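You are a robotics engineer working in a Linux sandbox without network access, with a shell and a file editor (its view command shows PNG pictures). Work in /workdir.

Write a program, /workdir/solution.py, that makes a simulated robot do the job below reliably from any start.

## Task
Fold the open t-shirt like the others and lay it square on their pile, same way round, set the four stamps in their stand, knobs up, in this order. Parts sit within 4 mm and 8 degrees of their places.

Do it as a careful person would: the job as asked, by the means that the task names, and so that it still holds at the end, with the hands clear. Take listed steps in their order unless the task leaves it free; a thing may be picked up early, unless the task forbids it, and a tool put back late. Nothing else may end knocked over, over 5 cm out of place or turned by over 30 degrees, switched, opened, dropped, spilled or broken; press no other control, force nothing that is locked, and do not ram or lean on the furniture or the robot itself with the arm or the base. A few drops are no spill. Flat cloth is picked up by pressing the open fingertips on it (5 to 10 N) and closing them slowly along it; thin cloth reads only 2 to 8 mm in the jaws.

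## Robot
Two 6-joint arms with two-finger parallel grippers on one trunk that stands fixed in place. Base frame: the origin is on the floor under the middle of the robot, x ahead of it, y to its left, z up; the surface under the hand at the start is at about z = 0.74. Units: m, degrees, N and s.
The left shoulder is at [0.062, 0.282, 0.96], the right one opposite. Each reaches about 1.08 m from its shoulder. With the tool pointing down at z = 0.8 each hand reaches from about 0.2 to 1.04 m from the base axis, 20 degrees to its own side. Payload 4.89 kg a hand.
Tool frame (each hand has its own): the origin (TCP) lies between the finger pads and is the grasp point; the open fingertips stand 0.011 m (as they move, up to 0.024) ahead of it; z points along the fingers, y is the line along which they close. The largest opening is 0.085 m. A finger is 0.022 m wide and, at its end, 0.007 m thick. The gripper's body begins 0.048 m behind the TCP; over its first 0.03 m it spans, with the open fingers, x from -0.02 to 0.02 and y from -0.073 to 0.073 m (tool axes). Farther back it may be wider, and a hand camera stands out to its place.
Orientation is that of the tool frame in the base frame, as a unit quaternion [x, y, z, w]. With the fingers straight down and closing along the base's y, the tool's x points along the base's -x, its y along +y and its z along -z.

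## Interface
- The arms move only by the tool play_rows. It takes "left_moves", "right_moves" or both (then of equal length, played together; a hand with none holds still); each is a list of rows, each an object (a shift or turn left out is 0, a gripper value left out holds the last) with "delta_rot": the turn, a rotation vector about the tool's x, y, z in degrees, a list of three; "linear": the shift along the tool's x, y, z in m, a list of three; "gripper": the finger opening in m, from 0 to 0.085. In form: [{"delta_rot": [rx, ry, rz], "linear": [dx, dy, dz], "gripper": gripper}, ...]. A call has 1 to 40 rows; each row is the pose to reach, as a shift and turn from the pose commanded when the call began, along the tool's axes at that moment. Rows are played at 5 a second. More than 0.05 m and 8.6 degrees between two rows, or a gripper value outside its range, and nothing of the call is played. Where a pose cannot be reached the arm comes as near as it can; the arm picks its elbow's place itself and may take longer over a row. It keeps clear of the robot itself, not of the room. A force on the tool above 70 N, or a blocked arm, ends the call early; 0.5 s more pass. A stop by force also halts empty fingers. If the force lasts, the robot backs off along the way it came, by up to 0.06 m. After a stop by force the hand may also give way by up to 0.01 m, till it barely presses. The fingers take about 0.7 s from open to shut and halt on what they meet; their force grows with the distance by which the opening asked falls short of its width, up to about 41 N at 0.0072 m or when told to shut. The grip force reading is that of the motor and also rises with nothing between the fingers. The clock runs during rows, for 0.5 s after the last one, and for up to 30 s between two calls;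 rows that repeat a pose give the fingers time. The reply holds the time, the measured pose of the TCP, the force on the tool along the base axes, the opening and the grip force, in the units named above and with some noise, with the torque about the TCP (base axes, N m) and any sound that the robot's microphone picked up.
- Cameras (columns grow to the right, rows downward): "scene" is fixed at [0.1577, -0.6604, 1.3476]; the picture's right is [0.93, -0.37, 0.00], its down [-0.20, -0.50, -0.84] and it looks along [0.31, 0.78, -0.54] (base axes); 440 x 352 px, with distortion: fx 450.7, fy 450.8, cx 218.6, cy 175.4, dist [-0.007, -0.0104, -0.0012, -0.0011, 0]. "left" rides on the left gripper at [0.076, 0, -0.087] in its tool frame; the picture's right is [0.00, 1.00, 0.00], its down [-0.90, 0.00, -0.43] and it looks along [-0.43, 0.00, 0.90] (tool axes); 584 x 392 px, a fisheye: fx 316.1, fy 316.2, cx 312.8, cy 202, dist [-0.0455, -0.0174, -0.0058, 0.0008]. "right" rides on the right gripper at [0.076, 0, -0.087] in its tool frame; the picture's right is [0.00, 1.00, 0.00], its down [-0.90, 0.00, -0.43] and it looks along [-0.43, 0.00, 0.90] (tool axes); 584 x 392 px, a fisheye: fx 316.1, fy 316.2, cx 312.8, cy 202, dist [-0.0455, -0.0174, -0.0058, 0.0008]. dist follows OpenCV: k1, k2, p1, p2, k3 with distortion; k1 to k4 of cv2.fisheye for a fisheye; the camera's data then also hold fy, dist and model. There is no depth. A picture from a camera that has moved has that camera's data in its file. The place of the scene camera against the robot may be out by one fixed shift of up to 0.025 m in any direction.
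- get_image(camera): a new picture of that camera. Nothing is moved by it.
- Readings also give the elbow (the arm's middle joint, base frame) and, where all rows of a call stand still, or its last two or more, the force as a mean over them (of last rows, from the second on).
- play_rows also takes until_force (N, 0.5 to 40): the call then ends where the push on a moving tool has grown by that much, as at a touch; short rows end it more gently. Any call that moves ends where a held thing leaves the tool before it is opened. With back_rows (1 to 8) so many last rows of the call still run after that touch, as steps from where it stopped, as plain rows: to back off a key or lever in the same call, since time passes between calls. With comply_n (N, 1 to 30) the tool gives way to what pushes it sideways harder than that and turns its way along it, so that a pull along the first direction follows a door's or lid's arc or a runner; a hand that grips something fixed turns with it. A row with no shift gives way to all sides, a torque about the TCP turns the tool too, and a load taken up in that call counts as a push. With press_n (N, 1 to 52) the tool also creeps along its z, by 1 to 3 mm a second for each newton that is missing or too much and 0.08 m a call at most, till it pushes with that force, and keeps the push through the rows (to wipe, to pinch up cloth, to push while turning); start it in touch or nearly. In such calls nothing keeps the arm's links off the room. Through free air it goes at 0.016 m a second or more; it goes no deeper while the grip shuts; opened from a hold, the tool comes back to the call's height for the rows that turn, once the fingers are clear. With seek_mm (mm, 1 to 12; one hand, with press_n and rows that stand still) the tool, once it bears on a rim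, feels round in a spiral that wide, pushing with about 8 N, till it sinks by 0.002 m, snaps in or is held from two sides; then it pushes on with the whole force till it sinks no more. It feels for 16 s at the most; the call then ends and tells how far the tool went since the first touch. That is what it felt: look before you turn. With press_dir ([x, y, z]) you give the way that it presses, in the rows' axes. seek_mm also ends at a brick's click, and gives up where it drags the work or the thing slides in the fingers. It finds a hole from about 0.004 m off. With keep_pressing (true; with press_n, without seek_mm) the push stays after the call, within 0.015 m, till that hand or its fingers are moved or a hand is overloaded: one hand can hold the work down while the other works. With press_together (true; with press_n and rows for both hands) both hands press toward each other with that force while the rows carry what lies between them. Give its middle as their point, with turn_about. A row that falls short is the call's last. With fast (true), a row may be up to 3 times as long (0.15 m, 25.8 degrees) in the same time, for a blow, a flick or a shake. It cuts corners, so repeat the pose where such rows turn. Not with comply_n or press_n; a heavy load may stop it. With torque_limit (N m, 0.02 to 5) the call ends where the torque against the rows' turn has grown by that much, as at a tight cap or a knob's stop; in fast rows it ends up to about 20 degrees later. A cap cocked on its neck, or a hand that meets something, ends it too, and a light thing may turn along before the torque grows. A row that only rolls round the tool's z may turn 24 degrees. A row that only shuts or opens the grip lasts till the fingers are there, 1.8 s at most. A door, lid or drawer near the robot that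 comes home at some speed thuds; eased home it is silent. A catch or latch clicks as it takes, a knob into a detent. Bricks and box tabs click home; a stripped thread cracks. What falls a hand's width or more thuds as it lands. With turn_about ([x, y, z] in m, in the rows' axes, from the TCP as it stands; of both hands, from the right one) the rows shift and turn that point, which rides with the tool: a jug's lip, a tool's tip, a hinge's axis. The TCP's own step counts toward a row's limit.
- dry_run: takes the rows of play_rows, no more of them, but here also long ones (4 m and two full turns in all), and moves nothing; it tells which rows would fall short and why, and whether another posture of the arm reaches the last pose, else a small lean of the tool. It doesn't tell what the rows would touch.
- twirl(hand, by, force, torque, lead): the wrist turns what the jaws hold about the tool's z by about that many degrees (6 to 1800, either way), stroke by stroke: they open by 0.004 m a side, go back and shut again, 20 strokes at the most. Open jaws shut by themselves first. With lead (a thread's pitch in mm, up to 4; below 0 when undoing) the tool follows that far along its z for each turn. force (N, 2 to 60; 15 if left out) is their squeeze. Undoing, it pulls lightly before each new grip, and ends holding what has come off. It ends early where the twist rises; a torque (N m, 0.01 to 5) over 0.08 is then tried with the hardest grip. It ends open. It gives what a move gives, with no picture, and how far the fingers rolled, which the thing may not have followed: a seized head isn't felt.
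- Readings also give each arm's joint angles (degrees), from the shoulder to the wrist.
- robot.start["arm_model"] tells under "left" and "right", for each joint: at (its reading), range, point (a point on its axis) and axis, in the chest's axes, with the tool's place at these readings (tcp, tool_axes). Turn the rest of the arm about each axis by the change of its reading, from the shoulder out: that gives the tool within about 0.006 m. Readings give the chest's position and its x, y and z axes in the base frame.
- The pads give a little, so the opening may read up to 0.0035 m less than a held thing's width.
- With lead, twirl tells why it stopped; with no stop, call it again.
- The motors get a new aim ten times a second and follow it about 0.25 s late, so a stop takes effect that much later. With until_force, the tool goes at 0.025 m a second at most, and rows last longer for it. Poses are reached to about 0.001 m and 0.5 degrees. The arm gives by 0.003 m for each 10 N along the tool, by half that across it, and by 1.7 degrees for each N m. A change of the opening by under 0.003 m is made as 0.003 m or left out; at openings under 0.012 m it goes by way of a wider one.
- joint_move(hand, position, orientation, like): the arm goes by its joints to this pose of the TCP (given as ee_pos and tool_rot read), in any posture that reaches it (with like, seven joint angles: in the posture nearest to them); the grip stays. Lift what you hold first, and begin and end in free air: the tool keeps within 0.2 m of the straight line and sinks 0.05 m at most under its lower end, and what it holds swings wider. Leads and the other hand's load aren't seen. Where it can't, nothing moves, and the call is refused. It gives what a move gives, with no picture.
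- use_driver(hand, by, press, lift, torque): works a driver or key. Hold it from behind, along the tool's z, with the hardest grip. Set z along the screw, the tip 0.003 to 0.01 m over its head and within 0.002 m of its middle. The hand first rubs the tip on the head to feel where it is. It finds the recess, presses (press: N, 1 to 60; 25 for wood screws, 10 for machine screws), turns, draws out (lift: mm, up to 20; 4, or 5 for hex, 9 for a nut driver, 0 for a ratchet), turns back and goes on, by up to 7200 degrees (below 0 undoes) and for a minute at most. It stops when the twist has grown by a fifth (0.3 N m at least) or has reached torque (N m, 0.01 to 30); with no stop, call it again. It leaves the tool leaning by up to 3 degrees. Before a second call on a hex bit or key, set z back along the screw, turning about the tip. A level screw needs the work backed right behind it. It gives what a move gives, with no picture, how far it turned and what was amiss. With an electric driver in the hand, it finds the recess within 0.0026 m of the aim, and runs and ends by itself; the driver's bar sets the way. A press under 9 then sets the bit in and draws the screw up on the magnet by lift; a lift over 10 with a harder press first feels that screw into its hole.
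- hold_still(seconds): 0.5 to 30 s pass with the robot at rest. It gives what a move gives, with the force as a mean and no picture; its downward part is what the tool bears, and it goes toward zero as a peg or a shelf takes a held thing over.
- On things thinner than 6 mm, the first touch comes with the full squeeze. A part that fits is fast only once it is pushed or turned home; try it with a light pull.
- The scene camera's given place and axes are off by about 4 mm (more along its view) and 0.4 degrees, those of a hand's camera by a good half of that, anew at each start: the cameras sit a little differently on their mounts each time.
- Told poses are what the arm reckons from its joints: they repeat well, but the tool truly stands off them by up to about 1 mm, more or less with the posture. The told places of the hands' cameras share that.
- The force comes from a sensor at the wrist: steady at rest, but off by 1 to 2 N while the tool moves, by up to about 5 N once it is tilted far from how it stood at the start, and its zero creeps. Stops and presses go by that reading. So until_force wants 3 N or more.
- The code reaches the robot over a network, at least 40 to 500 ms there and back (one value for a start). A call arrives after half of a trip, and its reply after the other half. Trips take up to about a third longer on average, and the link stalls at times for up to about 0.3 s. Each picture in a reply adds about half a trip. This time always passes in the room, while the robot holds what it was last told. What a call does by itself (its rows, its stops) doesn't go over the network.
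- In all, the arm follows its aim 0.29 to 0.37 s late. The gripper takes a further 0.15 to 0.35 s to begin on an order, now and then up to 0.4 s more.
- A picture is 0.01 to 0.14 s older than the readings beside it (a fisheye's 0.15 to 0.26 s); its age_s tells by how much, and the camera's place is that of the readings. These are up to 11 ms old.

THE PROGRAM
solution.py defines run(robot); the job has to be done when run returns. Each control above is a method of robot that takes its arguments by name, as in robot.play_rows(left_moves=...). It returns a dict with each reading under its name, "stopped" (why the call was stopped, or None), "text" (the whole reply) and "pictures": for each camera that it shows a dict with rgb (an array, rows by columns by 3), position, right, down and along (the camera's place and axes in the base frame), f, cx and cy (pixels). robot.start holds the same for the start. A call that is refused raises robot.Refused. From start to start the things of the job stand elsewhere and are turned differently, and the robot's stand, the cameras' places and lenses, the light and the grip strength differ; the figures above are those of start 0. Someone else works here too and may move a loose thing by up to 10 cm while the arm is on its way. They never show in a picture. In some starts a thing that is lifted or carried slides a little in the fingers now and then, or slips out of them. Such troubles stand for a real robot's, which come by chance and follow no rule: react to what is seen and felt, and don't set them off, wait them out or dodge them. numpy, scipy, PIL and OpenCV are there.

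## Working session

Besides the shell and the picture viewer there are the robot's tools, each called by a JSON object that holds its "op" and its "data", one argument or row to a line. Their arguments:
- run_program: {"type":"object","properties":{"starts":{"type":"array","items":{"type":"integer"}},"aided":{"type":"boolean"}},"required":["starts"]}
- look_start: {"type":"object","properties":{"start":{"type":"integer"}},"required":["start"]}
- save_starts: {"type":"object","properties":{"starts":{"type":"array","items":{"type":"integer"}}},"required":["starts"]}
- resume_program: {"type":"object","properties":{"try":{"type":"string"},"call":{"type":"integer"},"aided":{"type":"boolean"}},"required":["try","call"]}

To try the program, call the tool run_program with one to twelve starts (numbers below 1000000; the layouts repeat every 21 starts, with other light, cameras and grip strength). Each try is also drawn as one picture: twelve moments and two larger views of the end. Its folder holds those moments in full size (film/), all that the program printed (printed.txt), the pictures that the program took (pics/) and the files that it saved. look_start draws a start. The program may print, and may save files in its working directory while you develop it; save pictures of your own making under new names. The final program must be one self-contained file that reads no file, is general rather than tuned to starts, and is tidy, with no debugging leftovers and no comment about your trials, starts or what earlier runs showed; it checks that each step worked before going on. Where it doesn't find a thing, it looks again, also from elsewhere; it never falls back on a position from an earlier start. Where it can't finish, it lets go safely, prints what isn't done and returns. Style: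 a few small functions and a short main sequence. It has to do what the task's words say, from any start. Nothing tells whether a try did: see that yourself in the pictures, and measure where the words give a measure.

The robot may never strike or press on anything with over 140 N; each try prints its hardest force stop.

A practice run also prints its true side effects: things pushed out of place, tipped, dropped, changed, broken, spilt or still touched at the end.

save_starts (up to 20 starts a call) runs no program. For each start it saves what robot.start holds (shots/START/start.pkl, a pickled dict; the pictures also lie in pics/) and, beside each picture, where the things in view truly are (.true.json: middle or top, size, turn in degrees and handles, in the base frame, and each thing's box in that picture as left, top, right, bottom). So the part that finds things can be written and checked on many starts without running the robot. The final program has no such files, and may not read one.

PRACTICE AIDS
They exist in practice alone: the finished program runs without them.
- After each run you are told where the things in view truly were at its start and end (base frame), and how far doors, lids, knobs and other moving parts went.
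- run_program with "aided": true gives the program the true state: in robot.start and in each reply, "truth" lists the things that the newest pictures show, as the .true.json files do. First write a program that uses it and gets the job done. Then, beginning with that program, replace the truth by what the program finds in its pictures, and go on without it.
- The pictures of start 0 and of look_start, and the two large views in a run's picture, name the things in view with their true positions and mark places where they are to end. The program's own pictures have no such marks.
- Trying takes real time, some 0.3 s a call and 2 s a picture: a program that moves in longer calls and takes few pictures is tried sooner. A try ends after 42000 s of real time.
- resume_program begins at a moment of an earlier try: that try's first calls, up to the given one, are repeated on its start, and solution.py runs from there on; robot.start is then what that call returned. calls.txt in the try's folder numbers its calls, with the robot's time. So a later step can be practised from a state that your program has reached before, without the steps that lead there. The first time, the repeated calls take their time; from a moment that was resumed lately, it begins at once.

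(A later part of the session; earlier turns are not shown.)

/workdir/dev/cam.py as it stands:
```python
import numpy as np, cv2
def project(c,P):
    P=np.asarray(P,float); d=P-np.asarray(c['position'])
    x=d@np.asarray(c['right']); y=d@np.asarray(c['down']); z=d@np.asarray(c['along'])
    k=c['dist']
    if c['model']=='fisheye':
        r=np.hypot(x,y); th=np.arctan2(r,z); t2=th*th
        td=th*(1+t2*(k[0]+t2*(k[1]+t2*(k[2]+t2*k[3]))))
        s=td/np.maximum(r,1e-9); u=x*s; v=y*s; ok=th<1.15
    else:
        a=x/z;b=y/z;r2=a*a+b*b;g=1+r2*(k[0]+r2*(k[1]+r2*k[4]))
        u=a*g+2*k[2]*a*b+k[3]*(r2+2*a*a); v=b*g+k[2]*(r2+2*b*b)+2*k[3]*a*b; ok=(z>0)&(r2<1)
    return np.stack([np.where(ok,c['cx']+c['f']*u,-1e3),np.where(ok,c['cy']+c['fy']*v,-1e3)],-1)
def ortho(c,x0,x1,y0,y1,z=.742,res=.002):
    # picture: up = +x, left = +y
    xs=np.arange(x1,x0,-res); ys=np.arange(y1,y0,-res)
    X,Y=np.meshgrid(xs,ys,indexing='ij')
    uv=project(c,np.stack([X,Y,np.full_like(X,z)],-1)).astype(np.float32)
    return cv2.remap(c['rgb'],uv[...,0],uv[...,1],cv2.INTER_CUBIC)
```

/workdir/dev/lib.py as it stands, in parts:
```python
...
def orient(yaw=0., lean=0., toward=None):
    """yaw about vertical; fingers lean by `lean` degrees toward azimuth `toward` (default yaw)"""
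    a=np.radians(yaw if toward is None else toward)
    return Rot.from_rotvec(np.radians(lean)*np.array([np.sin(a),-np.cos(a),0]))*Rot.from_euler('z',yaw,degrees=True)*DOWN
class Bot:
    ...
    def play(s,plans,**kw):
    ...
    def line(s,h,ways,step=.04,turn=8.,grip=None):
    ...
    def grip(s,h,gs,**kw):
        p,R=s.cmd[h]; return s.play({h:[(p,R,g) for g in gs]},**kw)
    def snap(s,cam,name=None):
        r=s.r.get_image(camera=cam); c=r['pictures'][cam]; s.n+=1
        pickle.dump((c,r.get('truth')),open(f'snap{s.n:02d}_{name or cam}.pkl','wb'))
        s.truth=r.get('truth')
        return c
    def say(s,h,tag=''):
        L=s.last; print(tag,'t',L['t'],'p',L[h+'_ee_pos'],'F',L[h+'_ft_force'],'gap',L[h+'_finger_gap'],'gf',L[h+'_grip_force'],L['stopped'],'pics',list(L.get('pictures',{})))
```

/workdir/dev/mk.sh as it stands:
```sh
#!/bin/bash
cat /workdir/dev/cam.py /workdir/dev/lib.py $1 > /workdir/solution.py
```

View /workdir/runs/004_start0/film.png

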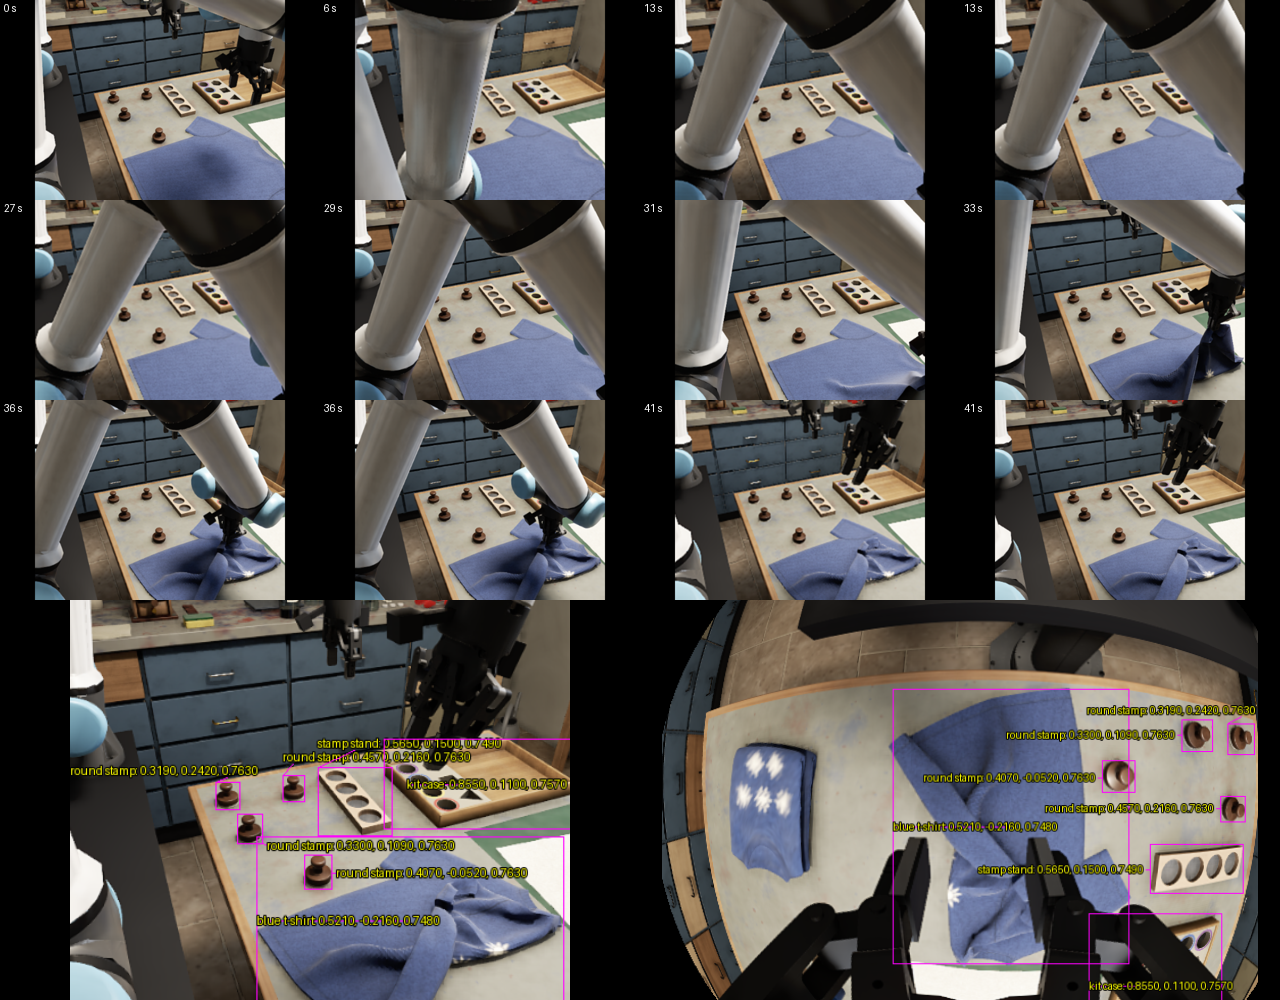

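```bash
cd /workdir; ls runs/004_start0 runs/004_start0/*/; cut -c1-260 runs/004_start0/printed.txt; cut -c1-200 runs/004_start0/calls.txt
```

```text
runs/004_start0:
calls.txt
film
film.png
pics
printed.txt
snap01_pile.pkl
snap02_pile.pkl
snap03_pileside.pkl
snap04_shirt.pkl
snap05_right.pkl
snap06_right.pkl
snap07_right.pkl
snap08_scene.pkl
snap09_right.pkl
snap10_scene.pkl
snap11_right.pkl
snap12_scene.pkl
snap13_left.pkl
snap14_right.pkl
snap15_scene.pkl
snap16_shirt.pkl
solution.py

runs/004_start0/film/:
00_0s.png
01_6s.png
02_13s.png
03_13s.png
04_27s.png
05_29s.png
06_31s.png
07_33s.png
08_36s.png
09_36s.png
10_41s.png
11_41s.png

runs/004_start0/pics/:
000_left.json
000_left.png
000_right.json
000_right.png
000_scene.json
000_scene.png
002_right.json
002_right.png
004_right.json
004_right.png
007_right.json
007_right.png
009_right.json
009_right.png
014_right.json
014_right.png
018_right.json
018_right.png
020_right.json
020_right.png
021_scene.json
021_scene.png
023_right.json
023_right.png
024_scene.json
024_scene.png
026_right.json
026_right.png
027_scene.json
027_scene.png
028_left.json
028_left.png
030_right.json
030_right.png
031_scene.json
031_scene.png
036_right.json
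036_right.png
 t 3.0 p [0.42, -0.6202, 0.9806] F [-0.5, 0.6, -0.9] gap 0.0851 gf 0.1 None pics []
t: 3.0
left_ee_pos: [0.596, 0.2931, 0.9856]
left_tool_rot: [0.0, 1.0, 0.0, 0.001]
left_ft_force: [-0.3, 0.2, 0.2]
left_moment: [-0.02, -0.04, 0.0]
left_finger_gap: 0.0851
left_grip_force: 0.1
left_joint angles: [-0.8, 9.8, 0.0, 102.9, 112.8, 90.0, -0.8]
left_elbow: [0.1329, 0.414, 1.3789]
right_ee_pos: [0.42, -0.6202, 0.9806]
right_tool_rot: [-0.002, 0.985, 0.0, -0.174]
right_ft_force: [-0.5, 0.6, -0.9]
right_moment: [-0.09, 0.0, 0.05]
right_finger_gap: 0.0851
right_grip_force: 0.1
right_joint angles: [-40.3, 1.1, 0.0, 111.4, 97.1, 102.8, -38.7]
right_elbow: [0.0709, -0.4199, 1.385]
right joints allow a turn about the tool's z of: [210.0, -130.0]
chest position: [0.0001, -0.0001, 0.96]
chest axes: [[1.0, -0.0001, 0.0], [0.0001, 1.0, 0.0001], [0.0, -0.0001, 1.0]]
dict_keys(['stopped', 'text', 't', 'left_ee_pos', 'left_tool_rot', 'left_ft_force', 'left_moment', 'left_finger_gap', 'left_grip_force', 'left_joint angles', 'left_elbow', 'right_ee_pos', 'right_tool_rot', 'right_ft_force', 'right_moment', 'right_finger_gap', 
[{'name': 'blue t-shirt', 'centre': [0.506, -0.25, 0.742], 'corners': [[0.283, -0.428, 0.742], [0.634, -0.496, 0.743], [0.608, 0.008, 0.743], [0.266, -0.096, 0.742]], 'top_z': 0.748, 'own_corners': [[0.283, -0.428, 0.742], [0.266, -0.096, 0.742], [0.608, 0.008
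 t 9.9 p [0.4496, -0.26, 1.1001] F [0.0, 0.3, -0.7] gap 0.0851 gf 0.0 None pics []
 t 12.6 p [0.5995, -0.46, 0.8008] F [-0.4, 0.2, 0.3] gap 0.0399 gf 0.0 None pics []
 t 13.5 p [0.5996, -0.46, 0.7657] F [0.0, -0.1, 1.1] gap 0.0399 gf 0.0 None pics []
touch t 14.7 p [0.5997, -0.4602, 0.7652] F [-0.2, 0.4, 2.4] gap 0.0399 gf 0.0 stopped in row 3 (right hand): the force on the tool changed by as much as was asked; the commanded pose now lies on the row's line, as far along as the tool got pics []
press t 16.2 p [0.5999, -0.4601, 0.7644] F [-1.5, 0.7, 7.7] gap 0.0399 gf 0.6 None pics []
shut t 27.0 p [0.6007, -0.4608, 0.7665] F [-0.6, -0.1, 7.3] gap 0.0038 gf 10.0 None pics []
t: 27.0
left_ee_pos: [0.5957, 0.2938, 0.9856]
left_tool_rot: [0.0, 1.0, 0.0, 0.001]
left_ft_force: [0.0, 0.5, 0.3]
left_mean force: [0.28, 0.21, 0.13]
left_moment: [-0.08, 0.0, 0.0]
left_finger_gap: 0.0851
left_grip_force: 0.0
left_joint angles: [-0.8, 9.8, 0.0, 102.9, 112.8, 90.0, -0.9]
left_elbow: [0.1319, 0.4139, 1.3791]
right_ee_pos: [0.6007, -0.4608, 0.7665]
right_tool_rot: [0.002, 1.0, -0.001, -0.001]
right_ft_force: [-0.6, -0.1, 7.3]
right_mean force: [-0.37, -0.12, 7.26]
right_moment: [-0.05, -0.04, 0.0]
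right_finger_gap: 0.0038
right_grip_force: 10.0
right_joint angles: [-18.6, 28.8, 0.0, 116.8, 145.5, 90.1, -18.3]
right_elbow: [0.257, -0.4788, 1.3321]
right joints allow a turn about the tool's z of: [190.0, -150.0]
chest position: [-0.0, 0.0001, 0.96]
chest axes: [[1.0, 0.0, 0.0001], [0.0, 1.0, -0.0001], [-0.0001, 0.0001, 1.0]]
lift t 28.5 p [0.6001, -0.4605, 0.7943] F [-0.1, 0.1, -0.3] gap 0.0035 gf 9.7 None pics []
lift t 30.5 p [0.5998, -0.4101, 0.8839] F [-0.1, 0.4, -0.9] gap 0.0035 gf 9.2 None pics []
[{'name': 'blue t-shirt', 'centre': [0.514, -0.26, 0.76], 'corners': [[0.308, -0.447, 0.742], [0.677, -0.398, 0.801], [0.619, -0.012, 0.742], [0.276, -0.115, 0.742]], 'top_z': 0.872, 'own_corners': [[0.308, -0.447, 0.742], [0.276, -0.115, 0.742], [0.619, -0.01
lift t 32.9 p [0.5989, -0.2602, 0.9139] F [-0.1, -0.1, -0.6] gap 0.0035 gf 9.6 None pics []
down t 35.4 p [0.5991, -0.1702, 0.7845] F [-0.2, -0.3, -0.6] gap 0.0035 gf 10.0 None pics []
 t 41.3 p [0.4473, -0.26, 1.0981] F [0.0, 0.4, -1.0] gap 0.0395 gf 0.1 None pics []
[{'name': 'blue t-shirt', 'centre': [0.521, -0.216, 0.748], 'corners': [[0.368, -0.391, 0.75], [0.714, -0.299, 0.747], [0.609, -0.005, 0.743], [0.276, -0.126, 0.742]], 'top_z': 0.779, 'own_corners': [[0.35, -0.367, 0.747], [0.276, -0.126, 0.742], [0.619, -0.01
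1 3.0 s play_rows
2 3.1 s get_image
3 4.3 s play_rows
4 4.4 s get_image
5 6.5 s play_rows
6 6.5 s get_image
7 9.9 s play_rows
8 10.0 s get_image
9 12.6 s play_rows
10 13.5 s play_rows
11 14.7 s play_rows
12 14.7 s get_image
13 16.2 s play_rows
14 27.0 s play_rows
15 27.1 s get_image
16 28.5 s play_rows
17 28.6 s get_image
18 28.6 s get_image
19 30.5 s play_rows
20 30.6 s get_image
21 30.6 s get_image
22 32.9 s play_rows
23 33.0 s get_image
24 33.0 s get_image
25 33.1 s get_image
26 35.4 s play_rows
27 35.4 s get_image
28 35.5 s get_image
29 37.6 s play_rows
30 39.0 s play_rows
31 41.3 s play_rows
32 41.3 s get_image
```

```bash
cd /workdir; cat > dev/mont.py <<'E'
import sys,glob,cv2,numpy as np
# mont.py out cols files...
out,cols=sys.argv[1],int(sys.argv[2]); ims=[]
for f in sys.argv[3:]:
    im=cv2.imread(f); s=min(584/im.shape[1],392/im.shape[0]); im=cv2.resize(im,None,fx=s,fy=s)
    im=cv2.copyMakeBorder(im,0,392-im.shape[0],0,584-im.shape[1],0); cv2.putText(im,f.split('/')[-1][:-4],(5,18),0,.6,(0,255,255),2); ims.append(im)
while len(ims)%cols: ims.append(ims[0]*0)
cv2.imwrite(out,np.vstack([np.hstack(ims[i:i+cols]) for i in range(0,len(ims),cols)]))
E
cd runs/004_start0/pics; python3 /workdir/dev/mont.py /workdir/out/m.png 3 0{02,04,07,09,14,18,20,23,26,28,30,36}_{right,left}.png 2>/dev/null || python3 /workdir/dev/mont.py /workdir/out/m.png 3 002_right.png 004_right.png 007_right.png 009_right.png 014_right.png 018_right.png 020_right.png 023_right.png 026_right.png 028_left.png 030_right.png 036_right.png
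```

```text
(no output)
```

View /workdir/out/m.png

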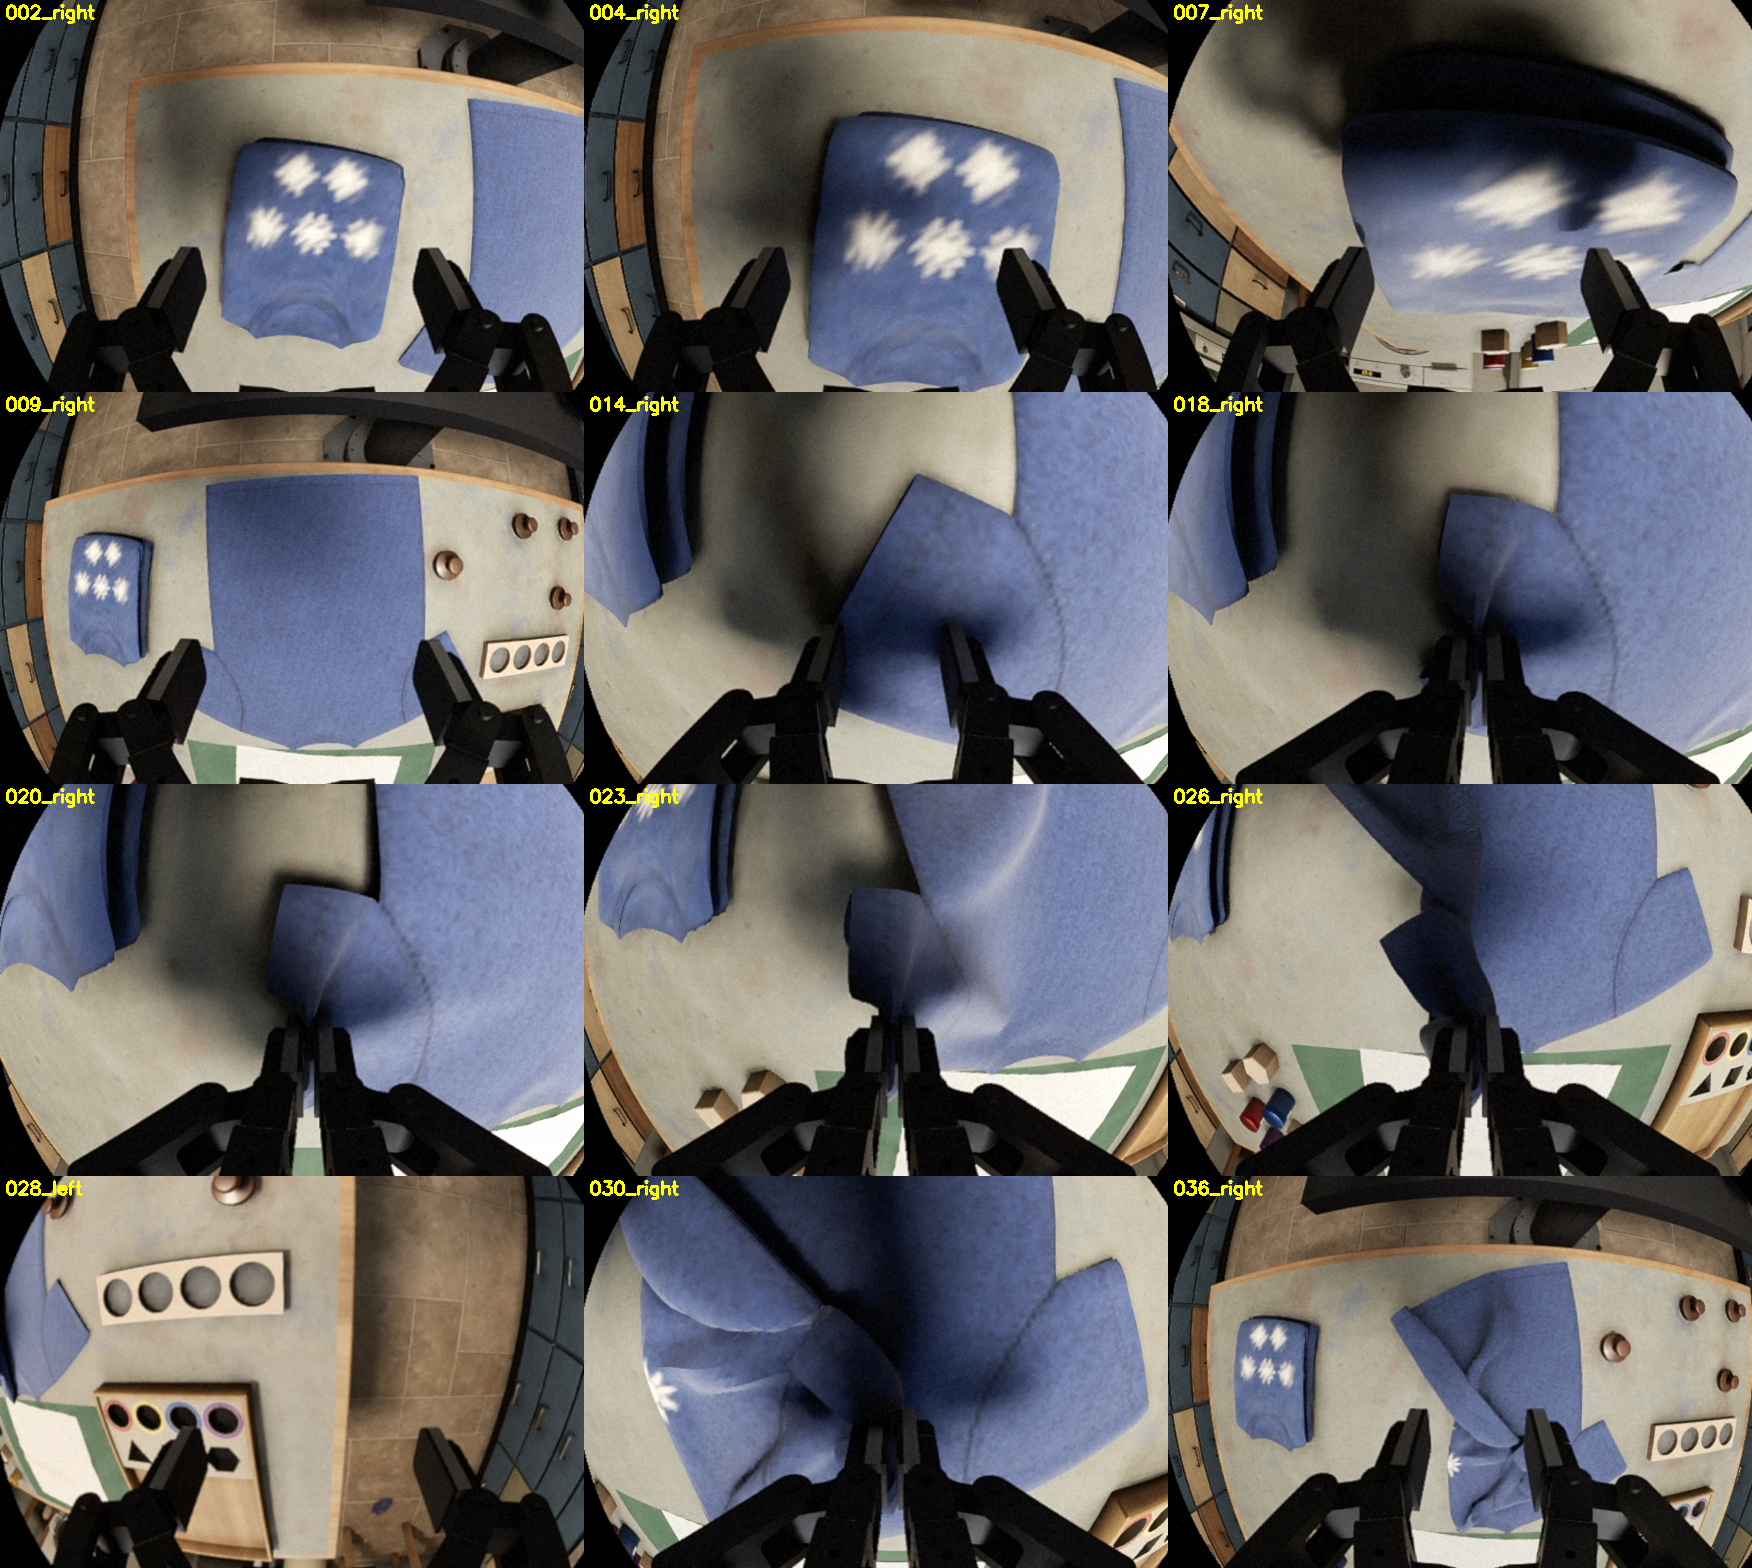

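```bash
cd /workdir; which gcc cc g++ clang tcc rustc go as ld; python3 -c "
import pkgutil; print([m.name for m in pkgutil.iter_modules() if 'site-packages' in str(getattr(m.module_finder,'path',''))])"; python3 -c "import cv2,numpy,scipy;print(cv2.__version__,numpy.__version__,scipy.__version__)"; ls -la --time-style=full-iso runs/004_start0/pics/*.png runs/004_start0/*.pkl | awk '{print $7,$9}'
cat > dev/o2.py <<'E'
import sys; sys.path.insert(0,'dev')
from cam import *
import pickle
c,_=pickle.load(open('runs/004_start0/snap04_shirt.pkl','rb'))
st=pickle.load(open('shots/8/start.pkl','rb'))
def grid(im,x1,y1,res):
    im=im.copy()
    for x in np.arange(0,1.3,.05):
        r=int(round((x1-x)/res)); cv2.line(im,(0,r),(12,r),(255,255,0),1); cv2.putText(im,f'{x:.2f}',(14,r+4),0,.35,(255,255,0),1)
    for y in np.arange(-1,1,.05):
        r=int(round((y1-y)/res)); cv2.line(im,(r,0),(r,12),(255,255,0),1); cv2.putText(im,f'{y:.2f}',(r-14,24),0,.35,(255,255,0),1)
    return im
a=grid(ortho(c,.2,.8,-.85,.1,.742,.001),.8,.1,.001)
b=grid(ortho(st['pictures']['right'],.2,.8,-.85,.1,.742,.001),.8,.1,.001)
cv2.imwrite('out/m.png',np.vstack([a,b])[...,::-1])
E
python3 dev/o2.py
```

```text
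['OpenGL', 'PIL', 'absl', 'etils', 'fsspec', 'glfw', 'importlib_resources', 'mujoco', 'numpy', 'scipy', 'typing_extensions', 'zipp']
4.12.0 2.3.5 1.16.1
00:00:00.000000000 runs/004_start0/pics/000_left.png
00:00:00.000000000 runs/004_start0/pics/000_right.png
00:00:00.000000000 runs/004_start0/pics/000_scene.png
00:00:00.000000000 runs/004_start0/pics/002_right.png
00:00:00.000000000 runs/004_start0/pics/004_right.png
00:00:00.000000000 runs/004_start0/pics/007_right.png
00:00:00.000000000 runs/004_start0/pics/009_right.png
00:00:00.000000000 runs/004_start0/pics/014_right.png
00:00:00.000000000 runs/004_start0/pics/018_right.png
00:00:00.000000000 runs/004_start0/pics/020_right.png
00:00:00.000000000 runs/004_start0/pics/021_scene.png
00:00:00.000000000 runs/004_start0/pics/023_right.png
00:00:00.000000000 runs/004_start0/pics/024_scene.png
00:00:00.000000000 runs/004_start0/pics/026_right.png
00:00:00.000000000 runs/004_start0/pics/027_scene.png
00:00:00.000000000 runs/004_start0/pics/028_left.png
00:00:00.000000000 runs/004_start0/pics/030_right.png
00:00:00.000000000 runs/004_start0/pics/031_scene.png
00:00:00.000000000 runs/004_start0/pics/036_right.png
21:31:41.201976794 runs/004_start0/snap01_pile.pkl
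21:31:44.874629627 runs/004_start0/snap02_pile.pkl
21:31:50.319932901 runs/004_start0/snap03_pileside.pkl
21:31:55.282595284 runs/004_start0/snap04_shirt.pkl
21:32:21.825915472 runs/004_start0/snap05_right.pkl
21:35:55.436441128 runs/004_start0/snap06_right.pkl
21:36:25.459930701 runs/004_start0/snap07_right.pkl
21:36:27.614340825 runs/004_start0/snap08_scene.pkl
21:37:02.410052320 runs/004_start0/snap09_right.pkl
21:37:04.120940776 runs/004_start0/snap10_scene.pkl
21:37:41.018621480 runs/004_start0/snap11_right.pkl
21:37:42.845925126 runs/004_start0/snap12_scene.pkl
21:37:45.110502420 runs/004_start0/snap13_left.pkl
21:38:25.049256804 runs/004_start0/snap14_right.pkl
21:38:27.854509028 runs/004_start0/snap15_scene.pkl
21:39:33.374625290 runs/004_start0/snap16_shirt.pklwhich: no gcc in (/usr/local/sbin:/usr/local/bin:/usr/sbin:/usr/bin:/sbin:/bin)
which: no cc in (/usr/local/sbin:/usr/local/bin:/usr/sbin:/usr/bin:/sbin:/bin)
which: no g++ in (/usr/local/sbin:/usr/local/bin:/usr/sbin:/usr/bin:/sbin:/bin)
which: no clang in (/usr/local/sbin:/usr/local/bin:/usr/sbin:/usr/bin:/sbin:/bin)
which: no tcc in (/usr/local/sbin:/usr/local/bin:/usr/sbin:/usr/bin:/sbin:/bin)
which: no rustc in (/usr/local/sbin:/usr/local/bin:/usr/sbin:/usr/bin:/sbin:/bin)
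which: no go in (/usr/local/sbin:/usr/local/bin:/usr/sbin:/usr/bin:/sbin:/bin)
which: no as in (/usr/local/sbin:/usr/local/bin:/usr/sbin:/usr/bin:/sbin:/bin)
which: no ld in (/usr/local/sbin:/usr/local/bin:/usr/sbin:/usr/bin:/sbin:/bin)
```

View /workdir/out/m.png

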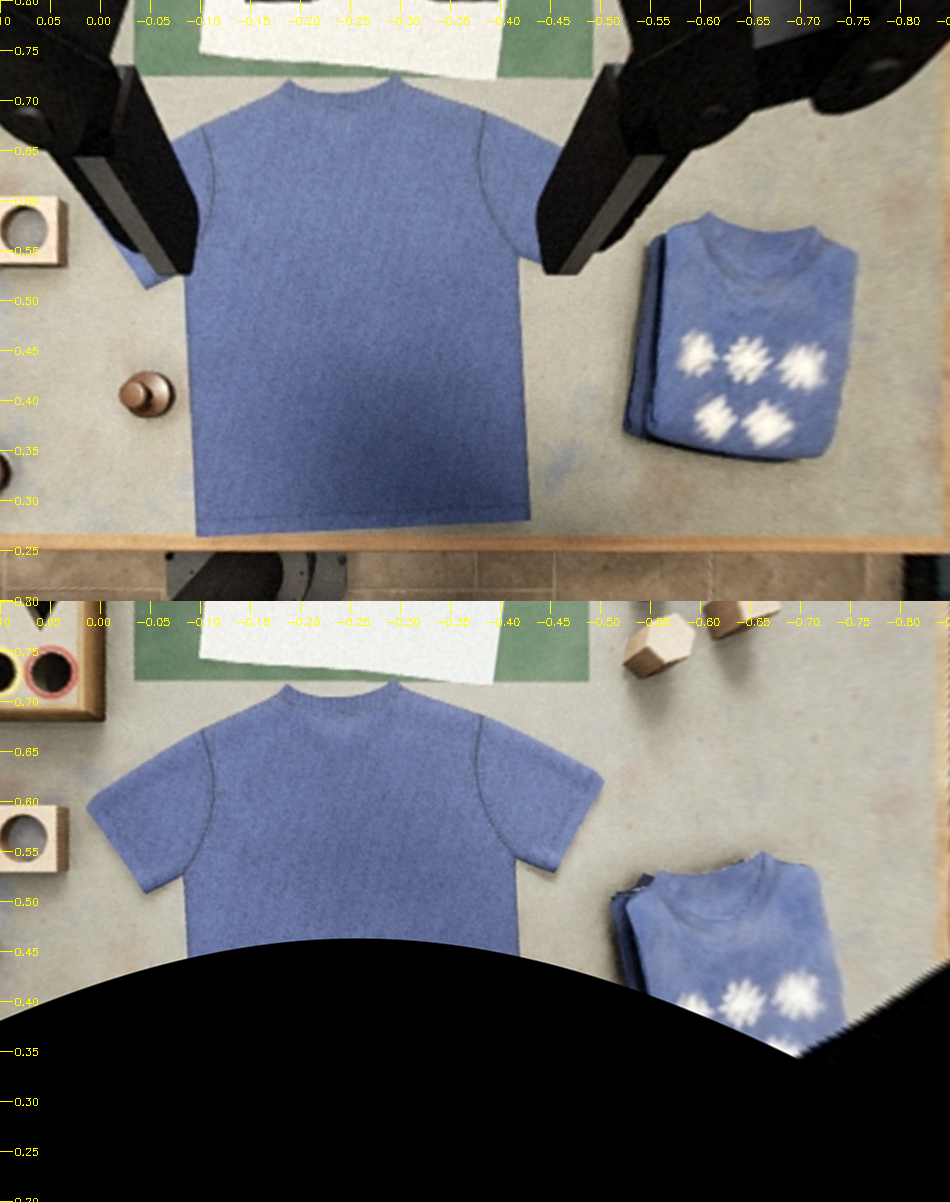

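```bash
cd /workdir; cat > dev/kin.py <<'E'
class Arm:
    """Joint model of one arm from robot.start['arm_model']."""
    def __init__(s, start, hand):
        m=start['arm_model'][hand]; k=[0,1,3,4,5,6]; s.k=k
        chest=np.array(start['chest position'])
        s.at=np.radians(m['at'])[k]; s.pt=np.array(m['point'])[k]+chest; s.ax=np.array(m['axis'])[k]
        s.ax/=np.linalg.norm(s.ax,axis=1)[:,None]
        s.rng=np.radians(m['range'])[k]; s.tcp=np.array(m['tcp'])+chest; s.R=Rot.from_matrix(np.array(m['tool_axes']).T).as_matrix()
    def fk(s,q):
        R=np.eye(3); t=np.zeros(3); P=[];A=[]
        for i in range(6):
            p=R@s.pt[i]+t; a=R@s.ax[i]; P.append(p); A.append(a)
            r=cv2.Rodrigues(a*(q[i]-s.at[i]))[0]; R=r@R; t=r@(t-p)+p
        return R@s.tcp+t,R@s.R,np.array(P),np.array(A)
    def ik(s,p,R,q=None):
        q=(s.at if q is None else q).copy(); R=R.as_matrix()
        for _ in range(60):
            p1,R1,P,A=s.fk(q); e=np.r_[p-p1,.2*Rot.from_matrix(R@R1.T).as_rotvec()]
            if np.linalg.norm(e)<2e-4: break
            J=np.vstack([np.cross(A,p1-P).T,.2*A.T]); d=J.T@np.linalg.solve(J@J.T+1e-4*np.eye(6),e)
            q+=d*min(1,.4/np.abs(d).max()); q[2]=max(q[2],.05)
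        return q,np.linalg.norm(e)
    def links(s,q):
        p,R,P,A=s.fk(q)
        el=P[2]+A[1]*np.dot(P[1]-P[2],A[1])
        z=R[:,2]
        return [(P[0],P[1],.065),(P[1],el,.06),(el,P[2],.06),(P[2],P[3],.045),(P[3],P[4],.05),(P[4],P[5],.05),(P[5],p-.1*z,.045),(p-.1*z,p-.03*z,.04),(p+R@[.076,0,-.087],p-.11*z,.03)]
def gap(A,B):
    t=np.linspace(0,1,12)[:,None]
    return min(np.linalg.norm((a+(b-a)*t)[:,None]-(c+(d-c)*t)[None],axis=-1).min()-r-q for a,b,r in A for c,d,q in B)
E
cat > dev/k1.py <<'E'
for f in 'cam lib kin'.split(): exec(open(f'dev/{f}.py').read())
st=pickle.load(open('shots/3/start.pkl','rb'))
L,R=Arm(st,'left'),Arm(st,'right')
def t(name,pl,Rl,pr,Rr):
    ql,el=L.ik(np.array(pl),Rl); qr,er=R.ik(np.array(pr),Rr)
    print(name,np.degrees(ql).round(),round(el,4),np.degrees(qr).round(),round(er,4),'gap',round(gap(L.links(ql),R.links(qr)),3))
for y0 in (.1,.25):
  for ll in (20,35):
    for lr in (0,20,35):
      t(f'B{y0} R end {ll} {lr}',[.965,y0,.77],orient(-20,ll),[.63,y0+.06,.77],orient(50,lr))
      t(f'B{y0} L beg {ll} {lr}',[.955,y0+.16,.76],orient(0,ll),[.61,y0+.21,.76],orient(60,lr))
E
python3 dev/k1.py
```

```text
B0.1 R end 20 0 [ 11.  72.  38. 129.  87.  -9.] 0.0 [ 36.  57.  61. 118.  90. -14.] 0.0002 gap 0.071
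B0.1 L beg 20 0 [  2.  64.  56. 140.  91.   2.] 0.0001 [ 45.  78.  19.  97.  90. -15.] 0.0 gap 0.059
B0.1 R end 20 20 [ 11.  72.  38. 129.  87.  -9.] 0.0 [ 34.  51.  80. 151.  85. -15.] 0.0 gap 0.106
B0.1 L beg 20 20 [  2.  64.  56. 140.  91.   2.] 0.0001 [ 43.  64.  54. 138.  84. -16.] 0.0001 gap 0.1
B0.1 R end 20 35 [ 11.  72.  38. 129.  87.  -9.] 0.0 [ 33.  52.  90. 176.  80. -14.] 0.0001 gap 0.136
B0.1 L beg 20 35 [  2.  64.  56. 140.  91.   2.] 0.0001 [ 42.  63.  66. 163.  80. -15.] 0.0 gap 0.124
B0.1 R end 35 0 [ 10.  68.  54. 156.  84.  -8.] 0.0 [ 36.  57.  61. 118.  90. -14.] 0.0002 gap 0.024
B0.1 L beg 35 0 [  2.  63.  67. 165.  91.   2.] 0.0 [ 45.  78.  19.  97.  90. -15.] 0.0 gap 0.022
B0.1 R end 35 20 [ 10.  68.  54. 156.  84.  -8.] 0.0 [ 34.  51.  80. 151.  85. -15.] 0.0 gap 0.06
B0.1 L beg 35 20 [  2.  63.  67. 165.  91.   2.] 0.0 [ 43.  64.  54. 138.  84. -16.] 0.0001 gap 0.049
B0.1 R end 35 35 [ 10.  68.  54. 156.  84.  -8.] 0.0 [ 33.  52.  90. 176.  80. -14.] 0.0001 gap 0.082
B0.1 L beg 35 35 [  2.  63.  67. 165.  91.   2.] 0.0 [ 42.  63.  66. 163.  80. -15.] 0.0 gap 0.069
B0.25 R end 20 0 [  1.  65.  52. 136.  83. -18.] 0.0001 [44. 86.  3. 87. 90. -6.] 0.0214 gap 0.075
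B0.25 L beg 20 0 [ -9.  62.  60. 142.  87.  -8.] 0.0 [  50.  112.    3. -330.   89.   -9.] 0.6256 gap 0.249
B0.25 R end 20 20 [  1.  65.  52. 136.  83. -18.] 0.0001 [ 43.  66.  51. 136.  88.  -7.] 0.0001 gap 0.101
B0.25 L beg 20 20 [ -9.  62.  60. 142.  87.  -8.] 0.0 [ 50.  87.   3. 108.  87. -10.] 0.3086 gap 0.07
B0.25 R end 20 35 [  1.  65.  52. 136.  83. -18.] 0.0001 [ 43.  64.  63. 162.  86.  -6.] 0.0 gap 0.131
B0.25 L beg 20 35 [ -9.  62.  60. 142.  87.  -8.] 0.0 [ 49.  86.  16. 137.  84.  -9.] 0.0 gap 0.108
B0.25 R end 35 0 [ -1.  63.  65. 161.  78. -17.] 0.0 [44. 86.  3. 87. 90. -6.] 0.0214 gap 0.025
B0.25 L beg 35 0 [ -9.  61.  71. 167.  85.  -8.] 0.0 [  50.  112.    3. -330.   89.   -9.] 0.6256 gap 0.249
B0.25 R end 35 20 [ -1.  63.  65. 161.  78. -17.] 0.0 [ 43.  66.  51. 136.  88.  -7.] 0.0001 gap 0.054
B0.25 L beg 35 20 [ -9.  61.  71. 167.  85.  -8.] 0.0 [ 50.  87.   3. 108.  87. -10.] 0.3086 gap 0.052
B0.25 R end 35 35 [ -1.  63.  65. 161.  78. -17.] 0.0 [ 43.  64.  63. 162.  86.  -6.] 0.0 gap 0.077
B0.25 L beg 35 35 [ -9.  61.  71. 167.  85.  -8.] 0.0 [ 49.  86.  16. 137.  84.  -9.] 0.0 gap 0.066
```

```bash
cd /workdir; cat >> dev/lib.py <<'E'
TIP=.023; ZT=.742
def tcp(tip,R): return np.asarray(tip,float)-R.apply([0,0,TIP])
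def heel(R): return .011*abs(R.apply([1,0,0])[2])+.008*abs(R.apply([0,1,0])[2])
def over(xy,R,dz,z0=ZT): return tcp([xy[0],xy[1],z0+heel(R)+dz],R)
def pinch(b,h,op=.04,n=7,seq=(.026,.013,0)):
    p,R=b.cmd[h]
    b.play({h:[(p,R,op)]*3+[(p,R,g) for g in seq]+[(p,R,0)]},press_n=n,press_dir=[float(v) for v in R.inv().apply([0,0,-1])]); b.say(h,'pinch')
def arc(a,e,Ra,Re,H,n=12,z0=.003,z1=.015):
    sl=Slerp([0,1],Rot.concatenate([Ra,Re])); out=[]
    for i in range(1,n+1):
        s=i/n; w=(1-np.cos(np.pi*s))/2*.7+.3*s; R=sl(w)
        out.append((over(np.asarray(a)+(np.asarray(e)-a)*w,R,z0+(z1-z0)*s+H*np.sin(np.pi*s)),R,None))
    return out
def ident(robot): return tuple(np.round(robot.start['left_ee_pos'][:2],3))
class Frame:
    def __init__(s,H,deg): s.H=np.array(H); s.a=deg; a=np.radians(deg); s.U=np.array([np.cos(a),np.sin(a)]); s.V=np.array([-np.sin(a),np.cos(a)])
    def __call__(s,u,v): return s.H+u*s.U+v*s.V
E
cat > dev/e2.py <<'E'
def run(robot):
    b=Bot(robot); x=robot.start['left_ee_pos'][0]
    var={.5267:'two',.5425:'one',.6666:'twoV'}[round(x,4)]; print(var)
    S=Frame([.975,.262],183); F=.088
    def look():
        b.play({'left':b.line('left',[(b.cmd['left'][0]+[0,0,.05],None),([.70,.25,1.02],orient(0,-15))],.048),
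                'right':b.line('right',[(b.cmd['right'][0]+[0,0,.05],None),([.6,-.15,.92],orient(60,10))],.048)})
        b.grip('left',[.085]); b.snap('left','top'); print([t for t in b.truth if t['name']=='blue t-shirt'])
    for s in (1,-1):   # +1: robot's right side
        hem=(.018,s*.148) if var!='twoV' else (.010,s*.144); sl=(.314,s*.229) if s>0 else (.335,s*.205)
        ha,he=S(*hem),S(hem[0],s*2*F-hem[1]); sa,se=S(*sl),S(sl[0],s*2*F-sl[1])
        if s>0:
            Rh=orient(-42,22) if var!='twoV' else orient(0,22); Rhe=orient(-42,15,-10) if var!='twoV' else orient(0,15)
            Rs=orient(121); Rse=orient(121,22,50)
        else:
            Rh=orient(48,10) if var!='twoV' else orient(0,12); Rhe=orient(48,15,10) if var!='twoV' else orient(0,15)
            Rs=orient(62,35); Rse=orient(62,30)
        if var!='one':
            b.play({'left':b.line('left',[(over(ha,Rh,.09),Rh),(over(ha,Rh,.03),Rh),(over(ha,Rh,.004),Rh)],.045,grip=.04),
                    'right':b.line('right',[(over(sa,Rs,.09),Rs),(over(sa,Rs,.03),Rs),(over(sa,Rs,.004),Rs)],.045,grip=.04)})
            pinch(b,'left'); pinch(b,'right'); b.snap('left'); b.snap('right')
            A=arc(ha,he,Rh,Rhe,.045); B=arc(sa,se,Rs,Rse,.10)
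            b.play({'left':A[:6],'right':B[:6]}); b.snap('left'); b.snap('right'); b.snap('scene')
            b.play({'left':A[6:],'right':B[6:]}); b.snap('left'); b.snap('right'); b.snap('scene'); b.say('left'); b.say('right')
            b.play({h:[(*b.cmd[h],.03)] for h in b.cmd})
        else:
            h='left'
            if s>0: Rs=Rse=orient(-59)
            else: sl=(.314,s*.229); sa,se=S(*sl),S(sl[0],s*2*F-sl[1]); Rs=Rse=orient(62)
            for a,e,Ra,Re,H in ((sa,se,Rs,Rse,.09),(None,he,Rh,Rhe,.04)):
                if a is None:
                    t=[t for t in b.truth if t['name']=='blue t-shirt'][0]['own_corners'][1 if s>0 else 0]
                    a=np.array(t[:2])+ha-S(0,s*.166)
                b.play({h:b.line(h,[(over(a,Ra,.09),Ra),(over(a,Ra,.03),Ra),(over(a,Ra,.004),Ra)],.045,grip=.04)})
                pinch(b,h); b.snap(h)
                b.play({h:arc(a,e,Ra,Re,H)}); b.snap(h); b.grip(h,[.03])
                if H>.05: look()
        look()
E
dev/mk.sh dev/e2.py
```

```text
(no output)
```

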